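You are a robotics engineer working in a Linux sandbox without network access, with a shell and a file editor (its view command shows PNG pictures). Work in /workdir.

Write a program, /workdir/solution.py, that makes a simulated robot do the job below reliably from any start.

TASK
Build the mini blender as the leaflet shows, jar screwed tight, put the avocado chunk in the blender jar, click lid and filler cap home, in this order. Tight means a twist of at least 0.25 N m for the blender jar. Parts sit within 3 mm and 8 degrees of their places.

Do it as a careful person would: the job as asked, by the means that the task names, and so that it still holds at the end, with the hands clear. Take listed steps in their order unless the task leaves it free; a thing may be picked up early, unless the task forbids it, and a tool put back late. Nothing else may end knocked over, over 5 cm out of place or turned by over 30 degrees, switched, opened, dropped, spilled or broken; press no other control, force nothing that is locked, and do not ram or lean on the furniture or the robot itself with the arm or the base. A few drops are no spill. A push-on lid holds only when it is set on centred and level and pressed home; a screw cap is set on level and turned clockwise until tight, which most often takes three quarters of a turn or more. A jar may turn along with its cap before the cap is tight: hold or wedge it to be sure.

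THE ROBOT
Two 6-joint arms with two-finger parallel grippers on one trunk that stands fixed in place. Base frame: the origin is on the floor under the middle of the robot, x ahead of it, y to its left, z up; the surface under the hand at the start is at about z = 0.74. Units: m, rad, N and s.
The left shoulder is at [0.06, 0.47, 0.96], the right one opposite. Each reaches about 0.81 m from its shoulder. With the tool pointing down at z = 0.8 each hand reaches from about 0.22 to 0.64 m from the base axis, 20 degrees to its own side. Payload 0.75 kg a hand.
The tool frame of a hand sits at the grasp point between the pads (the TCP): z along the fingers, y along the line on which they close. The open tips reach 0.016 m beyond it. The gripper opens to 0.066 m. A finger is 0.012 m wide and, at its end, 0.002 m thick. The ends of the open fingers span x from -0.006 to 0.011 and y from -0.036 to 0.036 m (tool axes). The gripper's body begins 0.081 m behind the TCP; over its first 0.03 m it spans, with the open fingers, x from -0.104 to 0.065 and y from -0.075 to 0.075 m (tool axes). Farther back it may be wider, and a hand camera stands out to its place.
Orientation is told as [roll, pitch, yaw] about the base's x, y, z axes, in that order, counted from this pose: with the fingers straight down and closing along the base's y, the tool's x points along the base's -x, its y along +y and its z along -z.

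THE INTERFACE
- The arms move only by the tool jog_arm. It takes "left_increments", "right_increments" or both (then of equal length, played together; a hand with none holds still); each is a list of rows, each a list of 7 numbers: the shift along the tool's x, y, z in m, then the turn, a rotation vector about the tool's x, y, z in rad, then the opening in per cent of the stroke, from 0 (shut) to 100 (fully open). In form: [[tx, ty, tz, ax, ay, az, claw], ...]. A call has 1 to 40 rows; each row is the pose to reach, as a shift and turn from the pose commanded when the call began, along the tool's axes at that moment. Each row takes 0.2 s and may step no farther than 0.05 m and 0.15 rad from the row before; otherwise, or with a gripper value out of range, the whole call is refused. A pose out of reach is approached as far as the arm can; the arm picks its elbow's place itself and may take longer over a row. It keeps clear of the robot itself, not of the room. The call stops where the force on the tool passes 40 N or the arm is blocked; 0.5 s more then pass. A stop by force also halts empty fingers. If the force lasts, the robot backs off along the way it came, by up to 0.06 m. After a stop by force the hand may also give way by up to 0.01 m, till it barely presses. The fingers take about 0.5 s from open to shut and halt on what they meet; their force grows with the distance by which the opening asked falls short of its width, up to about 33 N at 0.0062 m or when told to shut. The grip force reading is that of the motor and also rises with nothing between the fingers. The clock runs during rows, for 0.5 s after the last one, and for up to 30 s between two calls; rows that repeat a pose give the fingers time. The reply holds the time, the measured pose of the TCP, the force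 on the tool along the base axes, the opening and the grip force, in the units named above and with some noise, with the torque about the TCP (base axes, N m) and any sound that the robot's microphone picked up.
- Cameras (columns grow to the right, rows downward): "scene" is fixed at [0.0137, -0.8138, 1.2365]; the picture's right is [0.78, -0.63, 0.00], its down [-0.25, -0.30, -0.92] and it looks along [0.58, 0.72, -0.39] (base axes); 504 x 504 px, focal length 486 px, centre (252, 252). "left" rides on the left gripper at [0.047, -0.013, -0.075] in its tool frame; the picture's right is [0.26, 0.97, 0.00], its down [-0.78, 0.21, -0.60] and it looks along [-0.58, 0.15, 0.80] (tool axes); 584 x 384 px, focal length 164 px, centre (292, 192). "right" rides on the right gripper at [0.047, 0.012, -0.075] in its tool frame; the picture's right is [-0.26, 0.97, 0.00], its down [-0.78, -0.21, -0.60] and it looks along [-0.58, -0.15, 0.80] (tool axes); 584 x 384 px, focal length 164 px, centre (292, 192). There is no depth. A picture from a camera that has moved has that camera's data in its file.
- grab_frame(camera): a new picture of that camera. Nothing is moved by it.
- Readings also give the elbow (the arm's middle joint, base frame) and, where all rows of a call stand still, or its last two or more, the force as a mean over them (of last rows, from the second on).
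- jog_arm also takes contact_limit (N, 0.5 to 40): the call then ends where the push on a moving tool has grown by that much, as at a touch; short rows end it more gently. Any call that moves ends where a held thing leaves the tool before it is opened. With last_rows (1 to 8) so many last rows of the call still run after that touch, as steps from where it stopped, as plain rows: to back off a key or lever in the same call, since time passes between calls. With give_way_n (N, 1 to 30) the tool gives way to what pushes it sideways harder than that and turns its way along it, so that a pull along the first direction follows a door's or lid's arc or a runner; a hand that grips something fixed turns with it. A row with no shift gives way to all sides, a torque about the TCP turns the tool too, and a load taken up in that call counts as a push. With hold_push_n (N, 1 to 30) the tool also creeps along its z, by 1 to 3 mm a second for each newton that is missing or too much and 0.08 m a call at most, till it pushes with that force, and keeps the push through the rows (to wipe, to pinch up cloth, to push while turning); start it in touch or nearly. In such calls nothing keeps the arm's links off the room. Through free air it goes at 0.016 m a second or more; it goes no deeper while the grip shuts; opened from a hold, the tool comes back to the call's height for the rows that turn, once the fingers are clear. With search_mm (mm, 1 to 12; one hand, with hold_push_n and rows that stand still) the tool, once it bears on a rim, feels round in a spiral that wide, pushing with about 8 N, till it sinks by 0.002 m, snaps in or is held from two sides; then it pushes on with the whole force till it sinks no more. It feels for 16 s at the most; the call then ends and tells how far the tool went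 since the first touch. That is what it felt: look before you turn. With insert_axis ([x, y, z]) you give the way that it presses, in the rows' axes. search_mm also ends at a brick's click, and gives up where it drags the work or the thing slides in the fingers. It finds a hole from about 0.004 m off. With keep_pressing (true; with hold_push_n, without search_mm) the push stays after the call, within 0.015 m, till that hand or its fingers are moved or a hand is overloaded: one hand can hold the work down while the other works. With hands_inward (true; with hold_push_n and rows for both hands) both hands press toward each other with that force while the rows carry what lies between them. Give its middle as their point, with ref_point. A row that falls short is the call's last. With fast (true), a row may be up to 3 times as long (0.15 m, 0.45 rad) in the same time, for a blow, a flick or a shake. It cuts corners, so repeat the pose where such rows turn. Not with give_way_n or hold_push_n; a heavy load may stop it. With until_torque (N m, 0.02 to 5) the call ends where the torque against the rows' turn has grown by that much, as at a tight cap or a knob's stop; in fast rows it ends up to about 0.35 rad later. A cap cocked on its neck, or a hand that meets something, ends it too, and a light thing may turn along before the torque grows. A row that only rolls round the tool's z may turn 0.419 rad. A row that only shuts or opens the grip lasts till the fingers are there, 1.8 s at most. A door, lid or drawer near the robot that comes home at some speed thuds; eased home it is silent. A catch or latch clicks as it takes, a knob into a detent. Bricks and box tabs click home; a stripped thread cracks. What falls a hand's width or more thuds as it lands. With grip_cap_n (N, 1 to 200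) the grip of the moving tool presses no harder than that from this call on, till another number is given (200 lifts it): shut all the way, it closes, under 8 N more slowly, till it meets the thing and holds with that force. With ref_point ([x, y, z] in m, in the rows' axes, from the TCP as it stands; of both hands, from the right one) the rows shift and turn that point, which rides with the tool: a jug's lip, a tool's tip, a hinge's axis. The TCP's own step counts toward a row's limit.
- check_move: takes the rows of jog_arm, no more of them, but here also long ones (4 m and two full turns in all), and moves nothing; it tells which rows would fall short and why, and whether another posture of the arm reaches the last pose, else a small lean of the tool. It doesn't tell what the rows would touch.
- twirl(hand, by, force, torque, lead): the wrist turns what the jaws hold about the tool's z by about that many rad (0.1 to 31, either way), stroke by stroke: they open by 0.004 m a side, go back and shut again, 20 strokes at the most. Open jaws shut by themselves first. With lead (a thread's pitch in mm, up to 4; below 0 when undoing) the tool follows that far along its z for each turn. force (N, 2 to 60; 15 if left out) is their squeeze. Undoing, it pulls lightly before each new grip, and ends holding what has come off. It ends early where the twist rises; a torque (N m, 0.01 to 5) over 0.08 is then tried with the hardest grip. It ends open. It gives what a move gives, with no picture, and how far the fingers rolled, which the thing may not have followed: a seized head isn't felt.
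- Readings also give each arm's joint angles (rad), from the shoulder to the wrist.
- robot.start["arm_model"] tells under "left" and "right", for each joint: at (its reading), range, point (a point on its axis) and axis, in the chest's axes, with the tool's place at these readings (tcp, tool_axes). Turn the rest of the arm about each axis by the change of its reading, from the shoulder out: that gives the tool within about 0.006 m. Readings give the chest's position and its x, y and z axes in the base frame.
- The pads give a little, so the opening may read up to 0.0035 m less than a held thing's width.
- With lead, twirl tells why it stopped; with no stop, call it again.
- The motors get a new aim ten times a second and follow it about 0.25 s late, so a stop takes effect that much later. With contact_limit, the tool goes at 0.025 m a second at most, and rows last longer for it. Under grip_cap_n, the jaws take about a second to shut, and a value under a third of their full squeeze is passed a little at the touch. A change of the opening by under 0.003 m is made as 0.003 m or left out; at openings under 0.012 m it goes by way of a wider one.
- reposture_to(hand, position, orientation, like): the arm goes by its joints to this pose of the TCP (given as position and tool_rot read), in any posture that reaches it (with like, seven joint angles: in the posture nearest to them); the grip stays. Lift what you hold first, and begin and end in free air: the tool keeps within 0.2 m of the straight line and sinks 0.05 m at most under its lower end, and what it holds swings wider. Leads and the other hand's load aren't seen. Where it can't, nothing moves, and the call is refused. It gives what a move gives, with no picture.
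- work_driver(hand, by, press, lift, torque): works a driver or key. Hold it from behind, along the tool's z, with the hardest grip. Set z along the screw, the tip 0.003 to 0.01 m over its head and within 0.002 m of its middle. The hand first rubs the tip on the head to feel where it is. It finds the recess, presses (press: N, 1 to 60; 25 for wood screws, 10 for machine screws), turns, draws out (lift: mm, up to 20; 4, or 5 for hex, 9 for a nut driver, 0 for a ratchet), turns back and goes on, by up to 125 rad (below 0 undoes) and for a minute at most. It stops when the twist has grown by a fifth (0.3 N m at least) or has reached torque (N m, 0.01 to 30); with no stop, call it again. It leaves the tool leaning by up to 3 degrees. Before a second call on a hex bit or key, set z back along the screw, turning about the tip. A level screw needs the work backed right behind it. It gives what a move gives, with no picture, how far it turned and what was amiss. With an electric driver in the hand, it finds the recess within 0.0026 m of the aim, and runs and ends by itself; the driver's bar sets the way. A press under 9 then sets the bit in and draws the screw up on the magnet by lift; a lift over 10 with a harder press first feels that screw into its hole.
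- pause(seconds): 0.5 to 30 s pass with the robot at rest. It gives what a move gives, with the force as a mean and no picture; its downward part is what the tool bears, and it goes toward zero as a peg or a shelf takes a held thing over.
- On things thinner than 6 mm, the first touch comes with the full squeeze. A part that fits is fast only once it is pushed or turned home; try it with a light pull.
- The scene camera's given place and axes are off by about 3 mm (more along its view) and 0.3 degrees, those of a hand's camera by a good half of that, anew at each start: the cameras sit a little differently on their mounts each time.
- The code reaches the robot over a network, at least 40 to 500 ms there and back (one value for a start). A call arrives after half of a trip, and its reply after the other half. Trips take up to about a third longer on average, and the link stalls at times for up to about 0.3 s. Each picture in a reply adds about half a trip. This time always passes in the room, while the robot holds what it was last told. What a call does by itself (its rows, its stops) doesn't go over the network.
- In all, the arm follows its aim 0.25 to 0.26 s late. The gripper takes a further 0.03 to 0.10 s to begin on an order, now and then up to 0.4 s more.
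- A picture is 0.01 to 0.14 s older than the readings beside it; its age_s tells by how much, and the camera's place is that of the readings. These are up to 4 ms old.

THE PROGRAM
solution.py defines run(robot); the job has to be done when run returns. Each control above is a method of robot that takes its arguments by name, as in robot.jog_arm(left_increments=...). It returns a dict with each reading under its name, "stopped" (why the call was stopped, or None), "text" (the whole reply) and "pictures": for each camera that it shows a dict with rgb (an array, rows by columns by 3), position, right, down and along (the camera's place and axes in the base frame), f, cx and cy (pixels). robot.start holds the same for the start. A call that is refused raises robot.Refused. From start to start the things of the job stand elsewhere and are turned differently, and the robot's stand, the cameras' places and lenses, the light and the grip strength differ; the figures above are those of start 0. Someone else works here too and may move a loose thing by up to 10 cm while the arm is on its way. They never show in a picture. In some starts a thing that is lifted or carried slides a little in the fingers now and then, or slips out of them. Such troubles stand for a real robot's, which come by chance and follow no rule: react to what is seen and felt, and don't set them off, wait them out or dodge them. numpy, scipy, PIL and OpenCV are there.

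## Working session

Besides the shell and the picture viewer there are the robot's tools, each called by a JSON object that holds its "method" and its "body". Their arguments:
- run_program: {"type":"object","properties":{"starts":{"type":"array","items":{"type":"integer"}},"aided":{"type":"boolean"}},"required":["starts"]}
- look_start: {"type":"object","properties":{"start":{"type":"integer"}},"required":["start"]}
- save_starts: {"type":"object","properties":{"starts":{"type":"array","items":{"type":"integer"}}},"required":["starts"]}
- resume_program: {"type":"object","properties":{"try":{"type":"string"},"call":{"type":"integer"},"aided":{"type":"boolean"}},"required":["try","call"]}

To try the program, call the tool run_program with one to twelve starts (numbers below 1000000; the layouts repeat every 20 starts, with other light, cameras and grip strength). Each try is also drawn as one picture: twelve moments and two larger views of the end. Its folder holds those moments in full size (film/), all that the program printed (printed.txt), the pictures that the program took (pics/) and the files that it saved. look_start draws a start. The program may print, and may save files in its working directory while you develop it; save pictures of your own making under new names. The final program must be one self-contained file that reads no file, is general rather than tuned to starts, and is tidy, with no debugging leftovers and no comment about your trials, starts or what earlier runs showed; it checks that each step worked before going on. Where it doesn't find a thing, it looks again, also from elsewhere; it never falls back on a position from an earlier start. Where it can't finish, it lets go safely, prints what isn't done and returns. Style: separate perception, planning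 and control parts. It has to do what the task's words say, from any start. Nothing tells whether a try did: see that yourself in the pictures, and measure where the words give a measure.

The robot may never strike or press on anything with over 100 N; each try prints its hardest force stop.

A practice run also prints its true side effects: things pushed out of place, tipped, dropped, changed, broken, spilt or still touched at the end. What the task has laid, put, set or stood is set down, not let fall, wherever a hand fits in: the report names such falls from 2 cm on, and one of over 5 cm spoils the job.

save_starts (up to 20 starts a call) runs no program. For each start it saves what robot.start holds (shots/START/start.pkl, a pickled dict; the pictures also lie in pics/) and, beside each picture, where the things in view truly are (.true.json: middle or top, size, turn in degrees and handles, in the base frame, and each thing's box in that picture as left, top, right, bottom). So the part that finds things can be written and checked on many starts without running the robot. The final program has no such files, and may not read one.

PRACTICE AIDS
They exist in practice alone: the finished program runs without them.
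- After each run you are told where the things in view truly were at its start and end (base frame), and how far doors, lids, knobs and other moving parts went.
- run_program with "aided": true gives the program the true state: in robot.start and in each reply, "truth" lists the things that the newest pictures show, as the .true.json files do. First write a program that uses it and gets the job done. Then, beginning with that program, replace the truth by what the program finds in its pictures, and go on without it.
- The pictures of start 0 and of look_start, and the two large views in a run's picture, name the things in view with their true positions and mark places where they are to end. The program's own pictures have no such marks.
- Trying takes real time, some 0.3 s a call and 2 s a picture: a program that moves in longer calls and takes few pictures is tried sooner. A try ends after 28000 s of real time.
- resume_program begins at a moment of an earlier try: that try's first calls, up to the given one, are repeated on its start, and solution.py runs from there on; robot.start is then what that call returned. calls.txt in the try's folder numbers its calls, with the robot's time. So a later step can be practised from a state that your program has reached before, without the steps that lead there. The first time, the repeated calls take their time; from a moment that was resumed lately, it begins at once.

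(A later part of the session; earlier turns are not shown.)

```bash
cd /workdir; ls; ls src dev; wc -l src/*.py; cat src/a_geometry.py src/b_control.py
```

```text
backup
dev
pics
runs
shots
solution.py
src
start0
dev:
build.py
c.py
cal010.pkl
cal010b.pkl
calls.py
ed.py
explib.py
f1.py
f2.py
f3.py
f4.py
f5.py
f6.py
fitkp.py
gfit.py
globfit.py
ikfit.py
j.py
kin.py
lib.py
logs.py
mont.py
n.sh
pc2.py
plan_check.py
sv.py
trayfit.py
viz.py
w1.py
x1.py
x2.py
x3.py
x4.py
x5.py
x6.py
x7.py
x8.py
x_aid.py
x_common.py
x_log.py
x_mech.py

src:
a_geometry.py
b_control.py
c_vision.py
d_models.py
e_scene.py
f_plan.py
g_job.py
   198 src/a_geometry.py
   228 src/b_control.py
   499 src/c_vision.py
   107 src/d_models.py
   207 src/e_scene.py
   363 src/f_plan.py
   534 src/g_job.py
  2136 total
"""Builds the mini blender, puts the avocado in and closes it.

The file has four parts: geometry, control (arms), perception (hand cameras) and planning (the job).
Lengths are in m and angles in rad unless a name or a comment says otherwise.
"""
import copy

import cv2
import numpy as np
from scipy.spatial import cKDTree
from scipy.spatial.transform import Rotation

MM = 1e-3
DEG = np.pi / 180
TABLE_Z = 0.740
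TRAY_Z = 0.7445
UP = np.array([0.0, 0.0, 1.0])
FINGERS_DOWN = np.diag([-1.0, 1.0, -1.0])
LONGEST_STRETCH = 0.596
TIP = np.array([2.9, 0.0, 16.0]) * MM  # the middle of the fingertips, in the tool's axes
TIP_HALF_WIDTH = 4.7 * MM


class Setback(Exception):
    """A step did not work out."""


class Slip(Setback):
    """A thing has left the fingers."""


class Awkward(Setback):
    """A thing cannot be taken to its place from how it lies."""


# ======================================================================================
# Geometry
# ======================================================================================

def turn(vector):
    return cv2.Rodrigues(np.asarray(vector, float))[0]


def turn_vector(matrix):
    return Rotation.from_matrix(matrix[:3, :3]).as_rotvec()


def frame(point=(0, 0, 0), axes=None):
    pose = np.eye(4)
    pose[:3, 3] = point
    if axes is not None:
        pose[:3, :3] = axes
    return pose


def upright(x, y, z, yaw=0.0):
    return frame((x, y, z), turn((0, 0, yaw)))


def inverse(pose):
    return frame(-pose[:3, :3].T @ pose[:3, 3], pose[:3, :3].T)


def carry(pose, points):
    return np.asarray(points) @ pose[:3, :3].T + pose[:3, 3]


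def nudged(pose, twist):
    """The pose shifted and turned about its own origin, along the outer axes."""
    return frame(pose[:3, 3] + twist[:3], turn(twist[3:]) @ pose[:3, :3])


def swung(point, vector):
    """The motion that turns about a point."""
    return frame(point, turn(vector)) @ frame(-point)


def twist_between(start, end):
    return np.r_[end[:3, 3] - start[:3, 3], turn_vector(end[:3, :3] @ start[:3, :3].T)]


def raised(pose, height):
    return frame(pose[:3, 3] + height * UP, pose[:3, :3])


def yaw_of(pose):
    return np.arctan2(pose[1, 0] - pose[0, 1], pose[0, 0] + pose[1, 1])


def lean_of(pose):
    return np.arccos(np.clip(pose[2, 2], -1, 1))


def has_fallen(pose):
    return lean_of(pose) > 45 * DEG


def wrap(angle, period=2 * np.pi):
    return (angle + period / 2) % period - period / 2


def unit(vectors):
    return vectors / (np.linalg.norm(vectors, axis=-1, keepdims=True) + 1e-12)


def tool_axes(heading, tilt):
    """Fingers that lean toward the heading and close along a level line across it."""
    return turn((0, 0, heading)) @ turn((0, -tilt, 0)) @ FINGERS_DOWN


class Chain:
    """Kinematics of one arm."""

    JOINTS = [0, 1, 3, 4, 5, 6]

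    def __init__(self, model, chest):
        self.home = np.array(model["at"])[self.JOINTS]
        self.limits = np.array(model["range"])[self.JOINTS]
        self.points = np.array(model["point"])[self.JOINTS] + chest
        self.axes = unit(np.array(model["axis"])[self.JOINTS])
        axes = Rotation.from_matrix(np.array(model["tool_axes"]).T).as_matrix()
        self.tool = frame(np.array(model["tcp"]) + chest, axes)

    @property
    def shoulder(self):
        return self.points[1]

    def adjusted(self, stand, offsets):
        """The chain on a displaced stand, with offsets added to its joint readings."""
        chain = copy.copy(self)
        chain.home, chain.tool = self.home - offsets, stand @ self.tool
        chain.points, chain.axes = carry(stand, self.points), self.axes @ stand[:3, :3].T
        return chain

    def _walk(self, joints):
        pose, axes, points = np.eye(4), [], []
        for axis, point, angle in zip(self.axes, self.points, joints - self.home):
            axes.append(pose[:3, :3] @ axis)
            points.append(carry(pose, point))
            step = turn(axis * angle)
            pose = pose @ frame(point - step @ point, step)
        return pose @ self.tool, np.array(axes), np.array(points)

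    def pose(self, joints):
        return self._walk(joints)[0]

    def jacobian(self, joints):
        pose, axes, points = self._walk(joints)
        return np.vstack([np.cross(axes, pose[:3, 3] - points).T, axes.T])

    def solve(self, target, joints):
        """The joint angles near the given ones that reach the target, or None."""
        joints = np.array(joints, float)
        for _ in range(40):
            error = twist_between(self.pose(joints), target)
            if np.abs(error).max() < 1e-6:
                return joints
            slope = self.jacobian(joints)
            step = np.linalg.solve(slope.T @ slope + 1e-7 * np.eye(6), slope.T @ error)
            joints += step * min(1.0, 0.3 / np.abs(step).max())
        return None

    def blend(self, joints, pose, spreads=(0.6e-3, 0.25 * MM, 0.8e-3)):
        """A compromise of joint angles and a tool pose, given the spreads of angle, place and turn."""
        weights = 1 / np.repeat(spreads[1:], 3)
        slope = self.jacobian(joints) * weights[:, None]
        error = twist_between(self.pose(joints), pose) * weights
        return joints + np.linalg.solve(slope.T @ slope + np.eye(6) / spreads[0] ** 2, slope.T @ error)

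    def weight_torques(self, joints):
        """Roughly what the arm's weight asks of the shoulder and the elbow (N m), zero for the other joints."""
        pose, axes, points = self._walk(joints)
        centres = np.array([(points[1] + points[2]) / 2, (points[2] + points[4]) / 2, carry(pose, (0, 0, -0.11))])
        weights = np.outer([8.0, 9.0, 9.0], -UP)
        torques = np.zeros(6)
        for k in (1, 2):
            torques[k] = axes[k] @ np.cross(centres[k - 1:] - points[k], weights[k - 1:]).sum(0)
        return torques

    def stretch(self, target):
        """How far the wrist is from the shoulder with the tool at the target."""
        length = np.linalg.norm(self.tool[:3, 3] - self.points[4])
        return np.linalg.norm(carry(target, (0, 0, -length)) - self.shoulder)

    def posture(self, target):
        """Elbow-up joint angles for the target, clear of the limits and of a straight wrist, or None."""
        if self.stretch(target) > LONGEST_STRETCH:
            return None
        seed = self.home.copy()
        now, wanted = self.tool[:3, 3] - self.shoulder, target[:3, 3] - self.shoulder
        seed[0] += self.axes[0, 2] * wrap(np.arctan2(wanted[1], wanted[0]) - np.arctan2(now[1], now[0]))
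        seed[5] = wrap(seed[5] + self.axes[5, 2] * yaw_of(target @ inverse(self.pose(seed))))
        joints = self.solve(target, seed)
        if joints is None:
            return None
        joints[5] = wrap(joints[5])
        free = np.all((joints > self.limits[:, 0] + 0.1) & (joints < self.limits[:, 1] - 0.1))
        return joints if free and joints[4] > 0.3 else None


# ======================================================================================
# Control
# ======================================================================================

STROKE = 0.066
JOINT_STIFFNESS = np.array([45.0, 280.0, 260.0, 15.0, 80.0, 10.0])  # N m per rad
SAG = 2.45e-3  # rad per N m of the arm's weight
FRICTION = 1.85e-3  # rad per N m of the arm's weight
PLAIN_FRICTION = np.array([2.0, 0.0, 0.0, 1.5, 2.5, 2.5]) * 1e-3  # rad


class Arm:
    """Moves one arm in joint space, making up for the sag and the friction of its soft joints.

    `told` is the chain by which the robot reads and takes poses, `chain` the calibrated one. A joint stays put
    while its aim lies within a dead band below its angle, so it is aimed at that end of the band in whose
    direction it has to go, and at the middle when it has to stay.
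    """

    def __init__(self, robot, side):
        self.robot, self.side = robot, side
        start = robot.start
        self.told = self.chain = Chain(start["arm_model"][side], np.array(start["chest position"]))
        self._read(start)
        self.told_mount = self.mount = inverse(self.pose) @ camera_pose(start["pictures"][side])
        self.trim = np.zeros(6)
        self.claw = 100.0
        self.aim = None
        self.load = None  # the range of the opening while the hand holds something
        self.clicks = 0

    def _read(self, reply):
        axes = Rotation.from_euler("xyz", reply[self.side + "_tool_rot"]).as_matrix() @ FINGERS_DOWN
        angles = np.array(reply[self.side + "_joint angles"])[Chain.JOINTS]
        self.joints = self.told.blend(angles, frame(reply[self.side + "_position"], axes))
        self.width = reply[self.side + "_gripper_width"]
        self.squeeze = reply[self.side + "_finger_force"]
        self.force = np.array(reply.get(self.side + "_mean force", reply[self.side + "_wrist_force"]))
        self.torque = np.array(reply[self.side + "_torque"])
        self.reply = reply

    def _call(self, control, **arguments):
        try:
            self._read(control(**arguments))
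        except self.robot.Refused as refusal:
            raise Setback(f"the robot refused a move ({refusal})") from refusal
        self.clicks += any("heard" in line and ("snap" in line or "click" in line)
                           for line in self.reply["text"].splitlines())

    @property
    def pose(self):
        return self.chain.pose(self.joints)

    def look(self):
        return Picture(self.robot.grab_frame(camera=self.side)["pictures"][self.side], self)

    def lead(self, joints, ways=0):
        """The aims for the joints to arrive at these angles going their ways (1, -1, or 0 to stay)."""
        torques = self.told.weight_torques(joints)
        return joints - SAG * torques + self.trim + ways * (PLAIN_FRICTION + FRICTION * np.abs(torques))

    def anchor(self):
        """Makes the commanded pose known without moving the hand."""
        self.aim = self.lead(self.joints)
        pose = self.told.pose(self.aim)
        angles = Rotation.from_matrix(pose[:3, :3] @ FINGERS_DOWN).as_euler("xyz")
        self._call(self.robot.reposture_to, hand=self.side, position=pose[:3, 3].tolist(),
                   orientation=angles.tolist(), like=np.insert(self.aim, 2, 0).tolist())

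    def play(self, aims, **options):
        """Sends joint aims as rows and tells whether they all ran."""
        rows, last = [], self.aim
        for aim in aims:
            step = twist_between(self.told.pose(last), self.told.pose(aim))
            parts = int(max(np.linalg.norm(step[:3]) / 0.045, np.linalg.norm(step[3:]) / 0.135)) + 1
            rows += [last + (aim - last) * (k + 1) / parts for k in range(parts)]
            last = aim
        for first in range(0, len(rows), 40):
            chunk, back = rows[first:first + 40], inverse(self.told.pose(self.aim))
            steps = [back @ self.told.pose(aim) for aim in chunk]
            increments = [[*map(float, step[:3, 3]), *map(float, turn_vector(step)), float(self.claw)]
                          for step in steps]
            self._call(self.robot.jog_arm, **{self.side + "_increments": increments}, **options)
            self.aim, stopped = chunk[-1], self.reply["stopped"] or "out of reach" in self.reply["text"]
            if stopped:
                self.anchor()
            if self.load and not self.load[0] < self.width < self.load[1]:
                self.load = None
                raise Slip("it slipped out of the fingers")
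            if stopped:
                return False
        return True

    def follow(self, path, free=True):
        """Leads the joint readings along a path; in free air, what they miss its end by trims later aims."""
        aims = []
        for last, joints in zip([self.joints, *path], path):
            step = joints - last
            ways = np.sign(step) * (np.abs(step) > 0.02 * np.abs(step).max())
            aims.append(self.lead(joints, ways))
        done = self.play(aims + aims[-1:])
        if free:
            if not done:
                raise Setback("the arm was stopped on its way")
            self.trim += 0.2 * (ways != 0) * np.clip(path[-1] - self.joints, -4e-3, 4e-3)

    def _eased(self, target, pace, least=0):
        step = twist_between(self.pose, target)
        count = int(max(np.linalg.norm(step[:3]) / pace, np.linalg.norm(step[3:]) / (4 * pace), least)) + 2
        return (1 - np.cos(np.pi * np.arange(1, count + 1) / count)) / 2

    def path(self, poses):
        path = [self.joints]
        for pose in poses:
            path.append(self.chain.solve(pose, path[-1]))
            if path[-1] is None:
                raise Setback("a pose is out of reach")
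        return path[1:]

    def move(self, target, pace=0.02, free=True):
        """Goes to the target along a straight line, by about `pace` for each row."""
        start, step = self.pose, twist_between(self.pose, target)
        self.follow(self.path([nudged(start, share * step) for share in self._eased(target, pace)]), free)

    def haul(self, target, stride=0.015):
        """Goes to the target against friction, leaning into it by as much as the joints trail."""
        start, step = self.pose, twist_between(self.pose, target)
        count = int(np.linalg.norm(step[:3]) / stride) + 1
        strain = np.zeros(6)
        for joints in self.path([nudged(start, min((k + 1) / count, 1) * step) for k in range(count + 2)]):
            last, aim = self.aim, self.lead(joints) + strain
            if not self.play([last + (aim - last) * share for share in (0.33, 0.67, 1)]):
                return
            strain = np.clip(strain + 0.6 * (joints - self.joints), -6 / JOINT_STIFFNESS, 6 / JOINT_STIFFNESS)

    def arc(self, target, pace=0.022):
        """The poses on the way to the target when all joints turn in step."""
        goal = self.chain.posture(target)
        if goal is None:
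            raise Setback("a pose is out of reach")
        step = goal - self.joints
        shares = self._eased(target, pace, np.abs(step).max() / (4 * pace))
        return [self.chain.pose(self.joints + share * step) for share in shares]

    def swing(self, target, height=0.0):
        """Goes to the target along the arc, but nowhere below the height."""
        self.follow(self.path([self.aloft(pose, height) for pose in self.arc(target)]))

    def aloft(self, pose, height=0.0):
        """The pose raised to at least that height, and drawn toward the shoulder as far as the reach demands."""
        pose = raised(pose, max(0.0, height - pose[2, 3]))
        inward = unit((self.chain.shoulder - pose[:3, 3]) * (1, 1, 0))
        for _ in range(60):
            if self.chain.stretch(pose) < LONGEST_STRETCH - 2 * MM:
                break
            pose[:3, 3] += 3 * MM * inward
        return pose

    def travel(self, target, height):
        """Goes up to the height, across, and down to the target."""
        if self.pose[2, 3] < height - 3 * MM:
            self.move(self.aloft(self.pose, height))
        above = self.aloft(target, height)
        self.swing(above, height)
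        if not np.allclose(above, target):
            self.move(target)

    def rest(self):
        """Lets every joint stand free in the middle of its dead band."""
        self.play([self.lead(self.joints)] * 2)

    def set_fingers(self, width, squeeze=200):
        self.claw = float(np.clip(100 * width / STROKE, 0, 100))
        self.play([self.aim] * (6 if squeeze < 200 else 3), grip_cap_n=squeeze)

    def bear(self, joints, force, twist=(0, 0, 0)):
        """The aims that make the hand, held up at these readings, exert a force and a twist."""
        torques = self.chain.jacobian(joints).T @ np.r_[force, twist]
        ways = np.sign(torques) * (np.abs(torques) > 0.3) * np.array([0, 1, 1, 0, 0, 0])
        return self.lead(joints, ways) + torques / JOINT_STIFFNESS

    def press(self, force):
        """Pushes straight down, free to slide sideways."""
        self.play([self.bear(self.joints, -force * UP)] * 3)

    def glide(self, target, height, point=TIP):
        """Comes down on the target from that height in short steps, which steer a point given in the tool's axes.

        It ends early where something bears the hand, and tells how far above the target that is.
        """
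        self.move(self.aloft(raised(target, height + 8 * MM)), 8 * MM)
        self.move(raised(target, height), 8 * MM, free=False)
        outward = unit((target[:3, 3] - self.chain.shoulder) * (1, 1, 0))
        across, last_way = np.cross(UP, outward), 0
        for _ in range(int(height / (2 * MM)) + 5):
            error = carry(target, point) - carry(self.pose, point)
            if error[2] > -0.7 * MM or self.force[2] > 6:
                break
            step, aside = np.clip(-error[2], 1.5 * MM, 3.5 * MM), error @ across
            way = np.sign(aside) * (abs(aside) > 0.4 * MM)
            shift = np.clip(0.5 * error @ outward, -0.3 * step, 0.3 * step) * outward - step * UP
            shift += (0.5 * aside * abs(way) + 0.7 * MM * (way - last_way)) * across
            last_way, aim = way, self.told.solve(frame(shift) @ self.told.pose(self.aim), self.aim)
            if aim is None or not self.play([aim] * 2):
                break
        return self.pose[2, 3] - target[2, 3]

    def lower(self, target, height, point=TIP):
        """Glides down until something bears the hand, and lets it sink in; tells how far above the target that is."""
        self.glide(raised(target, -2 * MM), height + 2 * MM, point)
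        for _ in range(4):
            level = self.pose[2, 3]
            self.press(5)
            if level - self.pose[2, 3] < 0.5 * MM:
                break
        return self.pose[2, 3] - target[2, 3]

    @property
    def clockwise(self):
        """The sign with which the last joint turns the hand clockwise, seen from above."""
        return -np.sign(self.chain.jacobian(self.joints)[5, 5])

    @property
    def twist(self):
        """The clockwise twist that the hand exerts, by the torque reading and by how far the wrist trails."""
        return (self.torque[2] + JOINT_STIFFNESS[5] * self.clockwise * (self.aim[5] - self.joints[5]) - 0.1) / 2
```

```bash
cd /workdir; cat src/c_vision.py src/d_models.py
```

```text
# ======================================================================================
# Perception: pictures, outlines and fitting
# ======================================================================================

# Colour weights whose sum is higher on a thing of that tone than on what surrounds it.
TONES = {
    "dark": (-0.33, -0.34, -0.33), "light": (0.33, 0.34, 0.33), "red": (1.0, -0.6, -0.4),
    "lime": (0.0, 1.0, -1.0), "yellow": (0.3, 0.7, -1.0), "blue": (-1.0, 0.2, 0.8),
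    "pink": (0.7, -1.0, 0.3), "unblue": (1.0, -0.2, -0.8), "unlime": (0.0, -1.0, 1.0),
    "glass": (-3.0, 2.5, 0.0), "any": (0.0, 0.0, 0.0),
}

# Convex pieces that cover the finger on the tool's +y side when it is shut (mm, tool axes).
FINGER_HULLS = [
    [(7.7, 0, 16), (-1.8, 0, 16), (7.6, 2.1, 17), (-1.8, 2.1, 17), (18.5, 5, -35), (18.5, 24, -35), (-26, 7, -52),
     (-26, 22, -52)],
    [(18.5, 5, -35), (25, 6, -44), (25, 6, -56), (18.5, 26, -35), (25, 36, -44), (25, 40, -56), (-26, 7, -52),
     (-21, 8, -70), (15, 8, -72), (15, 44, -72)],
]


class View:
    """A picture and the pose of its camera."""

    def __init__(self, data):
        self.rgb = cv2.GaussianBlur(np.asarray(data["rgb"], np.float32), (0, 0), 0.5)
        self.focal = data["f"]
        self.centre = np.array([data["cx"], data["cy"]]) - 0.5
        self.told_pose = camera_pose(data)
        self.clear = np.ones(self.rgb.shape[:2], np.uint8)

    @property
    def pose(self):
        return self.told_pose

    def pixels(self, points):
        """Where points given in the camera's axes show."""
        return self.centre + self.focal * points[..., :2] / np.maximum(points[..., 2:], 4 * MM)

    def project(self, points):
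        return self.pixels(carry(inverse(self.pose), points))

    def rays(self, pixels):
        """The points at unit depth, in the camera's axes, that show at the pixels."""
        return np.c_[(pixels - self.centre) / self.focal, np.ones(len(pixels))]

    def sample(self, pixels, image=None):
        image = self.rgb if image is None else image
        grid = np.asarray(pixels, np.float32).reshape(len(pixels), -1, 2)
        values = cv2.remap(image, grid[..., 0], grid[..., 1], cv2.INTER_LINEAR, borderMode=cv2.BORDER_REPLICATE)
        return values.reshape(np.shape(pixels)[:-1] + image.shape[2:])

    def shows(self, pixels):
        rows, columns = self.clear.shape
        at = np.rint(pixels).astype(int)
        inside = (at[..., 0] > 1) & (at[..., 0] < columns - 2) & (at[..., 1] > 1) & (at[..., 1] < rows - 2)
        return inside & (self.clear[at[..., 1].clip(0, rows - 1), at[..., 0].clip(0, columns - 1)] > 0)

    def hull(self, points):
        """The hull, in pixels, of points given in the camera's axes."""
        return cv2.convexHull(np.rint(self.pixels(points).clip(-3000, 3000)).astype(np.int32))

    def hide(self, points, margin=2):
        """Leaves out the hull of points given in the camera's axes."""
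        hull = self.hull(points)
        cv2.fillConvexPoly(self.clear, hull, 0)
        cv2.polylines(self.clear, [hull], True, 0, 2 * margin)

    def plan(self, points):
        """The colours at a grid of points, and where the picture shows them."""
        local = carry(inverse(self.pose), points)
        pixels = self.pixels(local)
        return self.sample(pixels), self.shows(pixels) & (local[..., 2] > 0.5 * np.abs(local[..., 0]))


class Picture(View):
    """A picture of a hand camera with the joint readings and the opening that belong to it."""

    def __init__(self, data, arm):
        super().__init__(data)
        self.arm = arm
        self.joints = arm.told.blend(arm.joints, self.told_pose @ inverse(arm.told_mount))
        self.width = arm.width
        self.hide_hand()

    @property
    def tool(self):
        return self.arm.chain.pose(self.joints)

    @property
    def pose(self):
        return self.tool @ self.arm.mount

    def hide_hand(self):
        self.clear[:] = 1
        for side in (1, -1):
            for hull in FINGER_HULLS:
                points = (np.array(hull) * MM + (0, self.width / 2, 0)) * (1, side, 1)
                self.hide(carry(inverse(self.arm.mount), points))
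        self.clear[int(0.9 * len(self.clear)):] = 0


def camera_pose(data):
    axes = Rotation.from_matrix(np.c_[data["right"], data["down"], data["along"]]).as_matrix()
    return frame(data["position"], axes)


class Solid:
    """A profile swept round a rectangle, or round a point (all in mm).

    The profile lists (offset, height, tone) up the outside and down the inside; a tone belongs to the face
    that begins at its corner, and faces without one give no edges. Creases lists the corners whose edge
    counts even where both of its faces show.
    """

    CELL = 0.25 * MM
    MARGIN = 12 * MM

    def __init__(self, profile, half=(0, 0), at=(0, 0, 0), yaw=0.0, creases=(), spacing=1.2, opaque=True):
        self.profile = np.array([corner[:2] for corner in profile], float) * MM
        self.tones = [corner[2] for corner in profile]
        self.half = np.array(half, float) * MM
        self.pose = upright(*(np.array(at, float) * MM), yaw)
        self.creases = creases
        self.spacing = spacing * MM
        self.opaque = opaque
        along = unit(np.roll(self.profile, -1, 0) - self.profile)
        self.along = along
        self.normals = np.c_[along[:, 1], -along[:, 0]]
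        self.convex = np.sum(np.roll(self.normals, 1, 0) * along, 1) < 0
        self.core, self.outward = self._path()
        self.low = self.profile[:, 1].min() - self.MARGIN
        cells = np.rint((self.profile - (0, self.low)) / self.CELL).astype(np.int32)
        inside = cv2.fillPoly(np.zeros(cells.max(0)[::-1] + int(self.MARGIN / self.CELL), np.uint8), [cells], 1)
        self.depths = self.CELL * (cv2.distanceTransform(1 - inside, cv2.DIST_L2, 5)
                                   - cv2.distanceTransform(inside, cv2.DIST_L2, 5))

    def _path(self):
        steps = int(np.clip(np.pi / 2 * self.profile[:, 0].max() / self.spacing, 4, 30))
        corners = self.half * np.array([(1, 1), (-1, 1), (-1, -1), (1, -1)])
        core, angles = [], []
        for k, corner in enumerate(corners):
            core += [corner] * steps
            angles += list((k + (np.arange(steps) + 0.5) / steps) * np.pi / 2)
            side = corners[(k + 1) % 4] - corner
            count = int(np.linalg.norm(side) / self.spacing)
            core += [corner + side * (i + 0.5) / count for i in range(count)]
            angles += [(k + 1) * np.pi / 2] * count
        return np.array(core), np.c_[np.cos(angles), np.sin(angles)]

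    def _ring(self, corner):
        offset, height = self.profile[corner % len(self.profile)]
        return np.c_[self.core + offset * self.outward, np.full(len(self.core), height)]

    def _direction(self, vector):
        return np.c_[vector[0] * self.outward, np.full(len(self.core), vector[1])]

    def corners(self):
        return carry(self.pose, np.vstack([self._ring(i)[::3] for i in range(len(self.profile))]))

    def distance(self, points):
        """How far outside the solid the points are, up to the margin."""
        local = carry(inverse(self.pose), points)
        offset = np.linalg.norm(np.maximum(np.abs(local[..., :2]) - self.half, 0), axis=-1)
        rows = np.rint((local[..., 2] - self.low) / self.CELL).astype(int).clip(0, self.depths.shape[0] - 1)
        columns = np.rint(offset / self.CELL).astype(int).clip(0, self.depths.shape[1] - 1)
        return self.depths[rows, columns]

    def edges(self, eye):
        """Rows of point, step to the next point, direction out of the toned face, and tone weights."""
        eye = carry(inverse(self.pose), eye)
        rings = [self._ring(i) for i in range(len(self.profile) + 1)]
        faces = [self._direction(normal) for normal in self.normals]
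        facing = [np.sum(face * (eye - ring), 1) for face, ring in zip(faces, rings)]
        rows = [np.zeros((0, 12))]

        def add(points, steps, out, weights):
            rows.append(np.c_[points, steps, out, np.tile(weights, (len(points), 1))])

        for i, tone in enumerate(self.tones):
            ring, before = rings[i], self.tones[i - 1]
            steps = (np.roll(ring, -1, 0) - np.roll(ring, 1, 0)) / 2
            front, front_before = facing[i] > 0, facing[i - 1] > 0
            if self.convex[i] and self.profile[i, 0] > 0:
                for chosen, shown in ((front & ~front_before, tone), (front_before & ~front, before)):
                    if shown:
                        add(ring[chosen], steps[chosen], (faces[i] + faces[i - 1])[chosen], TONES[shown])
            if i in self.creases:
                chosen = front & front_before
                weights = np.subtract(TONES[before or "any"], TONES[tone or "any"])
                add(ring[chosen], steps[chosen], self._direction(self.along[i])[chosen], weights)
            if tone and self.normals[i, 0] > 0.1:
                for k in np.nonzero(front != np.roll(front, 1))[0]:
                    share = facing[i][k] / (facing[i][k] - facing[i][k - 1])
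                    low, high = (r[k] + share * (r[k - 1] - r[k]) for r in (ring, rings[i + 1]))
                    count = max(1, int(np.linalg.norm(high - low) / self.spacing))
                    points = low + np.outer((np.arange(count) + 0.5) / count, high - low)
                    add(points, np.tile((high - low) / count, (count, 1)), np.tile(faces[i][k], (count, 1)),
                        TONES[tone])
        rows = np.vstack(rows)
        axes = self.pose[:3, :3].T
        return np.c_[carry(self.pose, rows[:, :3]), rows[:, 3:6] @ axes, rows[:, 6:9] @ axes, rows[:, 9:]]


class Stroke:
    """A straight edge (mm) with a toned face on the side away from `out`."""

    opaque = False

    def __init__(self, start, end, out, tone, count=30):
        start, end = np.array(start, float) * MM, np.array(end, float) * MM
        points = start + np.outer((np.arange(count) + 0.5) / count, end - start)
        self.rows = np.c_[points, np.tile(np.r_[(end - start) / count, out, TONES[tone]], (count, 1))]

    def corners(self):
        return self.rows[:, :3]

    def edges(self, eye):
        return self.rows


class Hoop(Stroke):
    """A level circle (mm) with a toned face inside it, or outside it."""

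    def __init__(self, radius, height, tone, inside=True, count=80):
        angles = np.arange(count) * 2 * np.pi / count
        out = np.c_[np.cos(angles), np.sin(angles), np.zeros(count)]
        self.rows = np.c_[(radius * out + height * UP) * MM, np.cross(UP, out) * radius * MM * angles[1],
                          out if inside else -out, np.tile(TONES[tone], (count, 1))]


class Tube:
    """A straight round bar (mm)."""

    opaque = True

    def __init__(self, start, end, radius, tone):
        self.start, self.end, self.radius, self.tone = np.array(start) * MM, np.array(end) * MM, radius * MM, tone
        self.length = np.linalg.norm(self.end - self.start)
        self.along = (self.end - self.start) / self.length

    def corners(self):
        spikes = 1.3 * self.radius * np.vstack([np.eye(3), -np.eye(3)])
        return np.vstack([self.start + spikes, self.end + spikes])

    def distance(self, points):
        nearest = self.start + np.clip((points - self.start) @ self.along, 0, self.length)[..., None] * self.along
        return np.linalg.norm(points - nearest, axis=-1) - self.radius

    def edges(self, eye):
        steps = np.arange(2 * MM, self.length - MM, 1.5 * MM)
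        out = unit(np.cross(self.along, eye - self.start))
        return np.array([np.r_[self.start + step * self.along + side * self.radius * out, 1.5 * MM * self.along,
                               side * out, TONES[self.tone]] for step in steps for side in (1, -1)])


class Screen:
    """A solid at a pose, in the way of something else."""

    def __init__(self, solid, pose):
        self.solid, self.back, self.opaque = solid, inverse(pose), solid.opaque

    def distance(self, points):
        return self.solid.distance(carry(self.back, points))


def visible_edges(shape, eye, screens=()):
    """The edges of a list of solids that neither they nor the screens hide from the eye."""
    rows = np.vstack([solid.edges(eye) for solid in shape])
    depths = np.r_[np.arange(1, 20, 1.0), np.arange(20, 90, 2.5)] * MM
    rays = rows[:, None, :3] + unit(eye - rows[:, :3])[:, None] * depths[:, None]
    hidden = np.zeros(len(rows), bool)
    for solid in [*shape, *screens]:
        if solid.opaque:
            hidden |= solid.distance(rays).min(1) < -0.6 * MM
    return rows[~hidden]


def edge_strength(colours, weights, gap):
    """The step of each row of colours in its tone, as a share of the brightness there."""
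    steps = colours[:, :-gap] - colours[:, gap:]
    toned = np.einsum("ijk,ik->ij", steps, weights)
    plain = np.linalg.norm(steps, axis=2) / np.sqrt(3)
    return np.where(np.abs(weights).sum(1, keepdims=True) > 0, toned, plain)


class Sighting:
    """A shape in a picture; `place` maps the unknowns of a fit to the shape's pose in the camera's axes."""

    def __init__(self, picture, shape, place, screens=(), masked=True, jitter=(0.25 * MM, 0.06 * DEG)):
        self.picture, self.shape, self.place = picture, shape, place
        self.screens, self.masked = screens, masked
        self.firmness = np.diag(np.repeat(jitter, 3) ** -2.0)

    def outline(self, pose):
        """Points, pixels, outward normals, tone weights and shares of the edges that should show."""
        picture = self.picture
        rows = visible_edges(self.shape, inverse(pose)[:3, 3], self.screens)
        points = carry(pose, rows[:, :3])
        pixels = picture.pixels(points)
        steps = picture.pixels(points + rows[:, 3:6] @ pose[:3, :3].T) - pixels
        normals = unit(steps[:, ::-1] * (1, -1))
        out = picture.pixels(points + MM * rows[:, 6:9] @ pose[:3, :3].T) - pixels
        normals *= np.sign(np.sum(normals * out, 1))[:, None]
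        keep = (points[:, 2] > 15 * MM) & (np.linalg.norm(points, axis=1) < 0.5)
        if self.masked:
            keep &= picture.shows(pixels)
        shares = np.minimum(np.linalg.norm(steps, axis=1) / 2.5, 1)
        return rows[keep, :3], pixels[keep], normals[keep], rows[keep, 9:], shares[keep]

    def match(self, pose, reach):
        """Looks for each edge across its expected place."""
        self.points, pixels, self.normals, weights, self.shares = self.outline(pose)
        self.found, self.trust = pixels, np.zeros(len(pixels))
        if not len(pixels):
            return
        stride = 0.5 if reach < 9 else 1.0
        gap = 3
        count = int(np.ceil(reach / stride)) + 2
        across = (np.arange(2 * count + gap + 1) - count - gap / 2) * stride
        lines = pixels[:, None] + self.normals[:, None] * across[:, None]
        colours = self.picture.sample(lines)
        strength = edge_strength(colours, weights, gap)
        offsets = across[:-gap] + gap * stride / 2
< truncated lines 327-339 >
...np.where(merit[index, best] > 0, np.clip(contrast - 0.25, 0, 1), 0)

    def misses(self, pose):
        return np.sum((self.picture.pixels(carry(pose, self.points)) - self.found) * self.normals, 1)

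    def evidence(self, pose):
        """How much of the outline lies near edges."""
        self.match(pose, 2.5)
        return np.sum(self.shares * self.trust / (1 + (self.misses(pose) / 1.5) ** 2))

    def equations(self, pose, spread):
        """Normal equations for a twist of the shape, softened by the jitter of the picture's pose."""
        points = carry(pose, self.points)
        scale = self.picture.focal / points[:, 2:]
        slope = scale * np.c_[self.normals, -np.sum(self.normals * points[:, :2], 1) / points[:, 2]]
        slope = np.c_[slope, np.cross(points - pose[:3, 3], slope)]
        misses = self.misses(pose)
        weights = self.shares * self.trust / (1 + (misses / spread) ** 2) ** 2 / max(spread, 0.6) ** 2
        matrix, vector = slope.T @ (slope * weights[:, None]), slope.T @ (weights * misses)
        soften = self.firmness @ np.linalg.inv(matrix + self.firmness)
        return soften @ matrix, soften @ vector


class Fit:
    """Adjusts unknowns, each expected within its spread of zero, until the outlines lie on the pictures' edges."""

    def __init__(self, sightings, spreads, reaches=(6, 4, 2.5, 1.5)):
        spreads = np.array(spreads, float)
        scaled = np.zeros(len(spreads))
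        for reach in reaches:
            slopes = []
            for sighting in sightings:
                pose = sighting.place(scaled * spreads)
                sighting.match(pose, reach)
                slopes.append(np.array([twist_between(pose, sighting.place((scaled + step) * spreads))
                                        for step in 1e-3 * np.eye(len(spreads))]).T / 1e-3)
            for spread in (reach, 0.7 * reach, 0.5 * reach, 0.5 * reach):
                matrix, vector = np.eye(len(spreads)), scaled.copy()
                for sighting, slope in zip(sightings, slopes):
                    own_matrix, own_vector = sighting.equations(sighting.place(scaled * spreads), spread)
                    matrix += slope.T @ own_matrix @ slope
                    vector += slope.T @ own_vector
                scaled -= np.linalg.solve(matrix, vector)
        self.sightings = sightings
        self.values = scaled * spreads
        self.doubts = np.sqrt(np.diag(np.linalg.inv(matrix))) * spreads

    def support(self, sightings=None):
        """The share of the outlines that lies on edges; short outlines count for less."""
        expected = matched = 0.0
        for sighting in sightings or self.sightings:
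            close = np.abs(sighting.misses(sighting.place(self.values))) < 1
            expected += sighting.shares.sum()
            matched += np.sum(sighting.shares * np.minimum(2 * sighting.trust, 1) * close)
        return matched / max(expected, 20.0)


def gradients(colours, floor):
    """The slopes of the colours along the columns and the rows, as shares of what counts as a faint edge."""
    scale = 8 * (0.8 + 0.012 * floor)[..., None]
    return [cv2.Sobel(colours, -1, *order) / scale for order in ((1, 0), (0, 1))]


def line_field(across, along):
    """The doubled direction of the edges, whichever side is brighter; its length nears 1 on clear ones."""
    field = np.dstack([(across ** 2 - along ** 2).mean(2), 2 * (across * along).mean(2)])
    return field / (1 + (across ** 2 + along ** 2).mean(2, keepdims=True))


class Imprint:
    """The edges that a held shape shows in a picture, as points in the tool's axes."""

    def __init__(self, picture, shape, grip):
        pose = inverse(picture.arm.mount) @ grip
        mask = np.zeros_like(picture.clear)
        for solid in shape:
            cv2.fillConvexPoly(mask, picture.hull(carry(pose, solid.corners())), 1)
        field = self._field(picture) * cv2.dilate(mask, np.ones((5, 5), np.uint8))[..., None]
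        at = np.argwhere(np.linalg.norm(field, axis=2) > 0.3)
        at = at[::len(at) // 1500 + 1]
        outline = carry(pose, visible_edges(shape, inverse(pose)[:3, 3])[:, :3])
        depths = outline[cKDTree(picture.pixels(outline)).query(at[:, ::-1])[1], 2:]
        self.points = carry(picture.arm.mount, picture.rays(at[:, ::-1]) * depths)
        self.field = field[at[:, 0], at[:, 1]]

    @staticmethod
    def _field(picture):
        colours = cv2.GaussianBlur(picture.rgb, (0, 0), 0.6)
        return line_field(*gradients(colours, cv2.GaussianBlur(colours.mean(2), (0, 0), 2))) * picture.clear[..., None]

    def likeness(self, picture, motions):
        """How well a later picture agrees with each of the motions in the tool's axes."""
        view = inverse(picture.arm.mount)
        pixels = np.array([picture.pixels(carry(view @ motion, self.points)) for motion in motions])
        return np.einsum("ijk,jk->i", picture.sample(pixels, self._field(picture)), self.field) / np.sum(self.field ** 2)


class Mark:
    """The rim of a level face (mm): a rectangle with rounded corners, or a circle, of one tone."""

    def __init__(self, radius, height, tone, half=(0, 0), at=(0, 0), yaw=0.0, weight=1.0):
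        rim = Solid([(0, 0, None), (radius, 0, None), (0, 1, None)], half, spacing=0.5)
        axes = turn((0, 0, yaw))[:2, :2].T
        self.points = (rim.core + radius * MM * rim.outward) @ axes + np.array(at) * MM
        self.normals = rim.outward @ axes
        lengths = np.linalg.norm(self.points - np.roll(self.points, 1, 0), axis=1)
        self.weights = weight * lengths / lengths.sum()
        self.height, self.tone = height * MM, tone

    def kernels(self, yaw, cell):
        axes = turn((0, 0, yaw))[:2, :2].T
        cells, normals = np.rint(self.points @ axes / cell).astype(int), self.normals @ axes
        if self.tone == "any":
            normals = np.c_[normals[:, 0] ** 2 - normals[:, 1] ** 2, 2 * normals[:, 0] * normals[:, 1]]
        middle = np.abs(cells).max()
        kernels = np.zeros((2 * middle + 1, 2 * middle + 1, 2), np.float32)
        np.add.at(kernels, (cells[:, 1] + middle, cells[:, 0] + middle), normals * self.weights[:, None])
        return kernels


def edge_field(views, points, tone):
    """The outward direction of the edges of a tone over a level grid, as agreed on by the views."""
    total, count = np.zeros(points.shape[:2] + (2,), np.float32), np.zeros(points.shape[:2], np.float32)
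    for view in views:
        colours, shown = view.plan(points)
        shown = cv2.erode(shown.astype(np.uint8), np.ones((3, 3), np.uint8))
        colours = cv2.GaussianBlur(colours, (0, 0), 0.9)
        across, along = gradients(colours, colours.mean(2))
        if tone == "any":
            field = line_field(across, along)
        else:
            field = -np.dstack([across @ np.float32(TONES[tone]), along @ np.float32(TONES[tone])])
            field /= np.sqrt(1 + np.sum(field ** 2, 2, keepdims=True))
        total += field * shown[..., None]
        count += shown
    return total / np.maximum(count, 1)[..., None]


def search(views, marks, centre, radius, floor, yaws=(0.0,), cell=MM, count=4):
    """The upright poses near the centre where the marks fit best, with their scores; floor gives the heights."""
    margin = max(np.linalg.norm(mark.points, axis=1).max() for mark in marks)
    steps = np.arange(-radius - margin, radius + margin, cell)
    grid = np.dstack(np.meshgrid(centre[0] + steps, centre[1] + steps))
    heights = floor(grid)
    fields = {key: edge_field(views, np.dstack([grid, heights + key[0]]), key[1])
              for key in {(mark.height, mark.tone) for mark in marks}}
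    scores = np.zeros((len(yaws),) + heights.shape, np.float32)
    for score, yaw in zip(scores, yaws):
        for mark in marks:
            field, kernels = fields[mark.height, mark.tone], mark.kernels(yaw, cell)
            for k in (0, 1):
                score += cv2.filter2D(field[..., k], -1, kernels[..., k], borderType=cv2.BORDER_CONSTANT)
    best = scores.max(0) / sum(mark.weights.sum() for mark in marks)
    best[np.linalg.norm(grid - centre[:2], axis=2) > radius] = -1
    found = []
    for _ in range(count):
        at = np.unravel_index(best.argmax(), best.shape)
        if best[at] > 0:
            found.append((best[at], upright(*grid[at], heights[at], yaws[scores[:, at[0], at[1]].argmax()])))
        best[np.linalg.norm(grid - grid[at], axis=2) < 0.8 * margin] = -1
    return found


# ======================================================================================
# Perception: what the things look like (mm; each stands on the origin of its own frame)
# ======================================================================================

def finger_strokes(width):
    """The straight stretches of the fingers' outline, in the tool's axes."""
    edges = [((8.5, 3.85, 13.1), (16.9, 20.6, -27.4), (1, 1, 0), 30),
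             ((-3.33, 0.65, 11.0), (-22.4, 5.85, -42.2), (-1, -1, 0), 40),
             ((5.3, 0.22, 15.9), (0.6, 0.14, 15.7), (0, -1, 1), 4)]
    shift = np.array([0, width / 2 / MM, 0])
    return [Stroke((start + shift) * side, (end + shift) * side, out * side, "dark", count)
            for side in np.array([(1, 1, 1), (1, -1, 1)]) for start, end, out, count in edges]


class Model:
    """A kind of thing.

    It has a shape to see, marks to search for, a size (radius and height), a share of its outline that makes sure
    it is there, and a turn after which it looks alike (none if it is round). Its body is what a hand may meet: what
    is opaque of its shape, and any unseen solids.
    """

    def __init__(self, name, shape, marks, size, sure, period=0.0, unseen=()):
        self.name, self.shape, self.marks, self.sure, self.period = name, shape, marks, sure, period * DEG
        self.radius, self.height = np.array(size) * MM
        self.opaque = [solid for solid in shape if solid.opaque]
        self.body = [*self.opaque, *unseen]
        self.corners = np.vstack([solid.corners() for solid in self.body])

    @property
    def yaws(self):
        return np.arange(0, self.period, 1.6 * MM / self.radius + 5 * DEG) if self.period else [0.0]


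def block(half, low, high, tone, at, yaw=0.0, side=None, **options):
    """A small box whose top face has the tone."""
    return Solid([(0, low, None), (0.3, low, side), (0.3, high, tone), (0, high, None)], np.subtract(half, 0.3),
                 (*at, 0), yaw, creases=() if side else (2,), **options)


def tray(tone, rim):
    shape = Solid([(13.5, 4, tone), (15, rim, tone), (12, rim, None), (0, 4, None)], (120, 100), spacing=4,
                  opaque=False)
    wall = Solid([(11, 0, None), (15, 0, None), (15, rim, None), (11, rim, None)], (120, 100), spacing=8)
    return Model(tone + " tray", [shape], [Mark(15, rim, tone, (120, 100))], (180, rim), 0.7, 180, [wall])


TRAYS = [tray("blue", 13.0), tray("pink", 11.0)]
TRAY_HALF = np.array([0.135, 0.115])
KNOB_SHAFT = -79.0
SPOKES = [(11 * np.array([np.cos(k * np.pi / 2), np.sin(k * np.pi / 2)]), k * np.pi / 2) for k in range(4)]

BASE = Model("blender base", [
    Solid([(0, 0, None), (59.7, 0, "dark"), (59.7, 11.6, "dark"), (57.3, 11.61, "lime"), (56.8, 20, "lime"),
           (54.1, 36, "lime"), (51, 52, "lime"), (43.6, 70.4, "dark"), (41, 72, "dark"), (37.9, 72.01, "dark"),
           (37.9, 83.3, "dark"), (32, 83.3, "light"), (30.3, 81.6, None), (30.3, 72.6, "light"), (0, 72.6, None)],
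          creases=(3, 7, 12, 13), spacing=2.5),
    Solid([(0, 1, None), (13.4, 1, "lime"), (13.4, 24.9, "lime"), (0, 24.9, None)], (17.35, 13.1), (-70.75, 0, 0),
          spacing=2)],
    [Mark(43.6, 70.4, "unlime"), Mark(13.4, 24.9, "lime", (17.35, 13.1), (-70.75, 0))],
    (60, 84), 0.3, 360)
COUPLING = Model("drive coupling", [
    Solid([(3.45, 0, None), (14, 0, "dark"), (14, 11, "dark"), (8, 11, "light"), (3.45, 11, None)], creases=(4,))],
    [Mark(14, 9, "dark"), Mark(3.45, 11, "dark", weight=0.3)], (14, 14), 0.68)
KNOB = Model("speed knob", [
    Solid([(0, 0, None), (13.65, 0, None), (13.65, 16.3, "any"), (0, 16.3, None)], creases=(2,)),
    block((1.55, 6.2), 16.3, 16.6, "red", (0, 7.4), spacing=0.8, opaque=False)],
    [Mark(13.65, 16.3, "any"), Mark(0.3, 16.6, "red", (1.25, 5.9), (0, 7.4))], (14, 16.5), 0.56, 360)
COLLAR = Model("jar collar", [
    Solid([(17.15, 18, None), (26.4, 18, None), (26.4, 0, None), (29.5, 0, None), (29.5, 34.3, "any"),
           (27, 34.3, "dark"), (26.4, 20.2, "any"), (17.15, 20.2, None)], creases=(4, 6, 7), spacing=2),
    *[block((3.8, 4.4), 0, 11, "dark", (0, 32.35 * side), side="dark") for side in (1, -1)]],
    [Mark(29.5, 34.3, "dark"), Mark(17.25, 20.2, "light", weight=0.4),
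     *[Mark(0.5, 11, "dark", (3.3, 3.9), (0, 32.35 * side), weight=0.15) for side in (1, -1)]],
    (30, 35), 0.52, 180)
PLATE = Model("spindle plate", [
    Solid([(0, 0, None), (25.3, 0, None), (25.3, 7, "any"), (7.4, 7, None), (7.4, 16, "any"),
           (2.3, 16, None), (2.3, 26.5, "any"), (0, 26.5, None)], creases=(2, 3), spacing=1.5)],
    [Mark(25.3, 7, "any"), Mark(7.4, 12, "any", weight=0.5)], (25, 26.5), 0.56)
RING = Model("sealing ring", [
    Solid([(19.45, 0, None), (24.95, 0, None), (24.95, 5.5, "red"), (19.45, 5.5, None)], spacing=2)],
    [Mark(24.95, 5, "red"), Mark(19.45, 5, "blue")], (25, 5.5), 0.7)
BEATER = Model("beater", [
    Solid([(0, 0, None), (6.8, 0, "any"), (6.8, 12, "any"), (4.9, 16, "any"), (0, 16, None)], creases=(2, 3),
          spacing=1),
    *[block((5.85, 1.8), 1, 4.3, "light", at, yaw, spacing=1) for at, yaw in SPOKES]],
    [Mark(6.6, 15, "light"), *[Mark(0.3, 4.3, "light", (5.2, 1.6), at, yaw, 0.5) for at, yaw in SPOKES]],
    (17.5, 16), 0.45, 90)
HANDLE = [(0, 33, 45.4), (0, 58.3, 52.6), (0, 60, 95.8), (0, 38, 99)]
JAR = Model("blender jar", [
    Hoop(27.1, 3.5, "glass"), Hoop(22.3, 2, "glass", False), Hoop(36.8, 109.5, "glass", count=120),
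    *[Tube(start, end, 4.75, "lime") for start, end in zip(HANDLE, HANDLE[1:])]],
    [Mark(36.8, 109.5, "glass"), Mark(27.1, 3.5, "glass", weight=0.5), Mark(4.7, 98, "lime", (0, 9), (0, 50))],
    (37, 110), 0.33, 360, [Solid([(22, 0, None), (27, 0, None), (36.8, 110, None), (33.3, 110, None)], spacing=4)])
AVOCADO = Model("avocado chunk", [
    Solid([(0, 0, None), (9, 1, "lime"), (13.5, 5, "lime"), (15, 11, "lime"), (14, 17.5, "lime"), (11, 22.5, "lime"),
           (6, 26, "lime"), (0, 27, None)], (0, 4))],
    [Mark(14.5, 14, "lime", (0, 4))], (19, 27), 0.35, 180)
LID = Model("jar lid", [
    Solid([(12.5, 0, None), (33, 0, None), (33, 6, None), (38.3, 6, "dark"), (38.3, 9.2, "dark"), (19.15, 9.2, None),
           (19.15, 22.8, "any"), (15.5, 22.8, "any"), (12.5, 22.8, None)], creases=(8,), spacing=2)],
    [Mark(38.3, 9.2, "dark"), Mark(12.5, 22.8, "any", weight=0.3)], (38.5, 23), 0.45)
CAP = Model("filler cap", [
    Solid([(0, 0, None), (14.9, 0, None), (14.9, 18.6, "yellow"), (0, 18.6, None)], creases=(2,))],
    [Mark(15, 17, "yellow")], (15, 20), 0.68)
```

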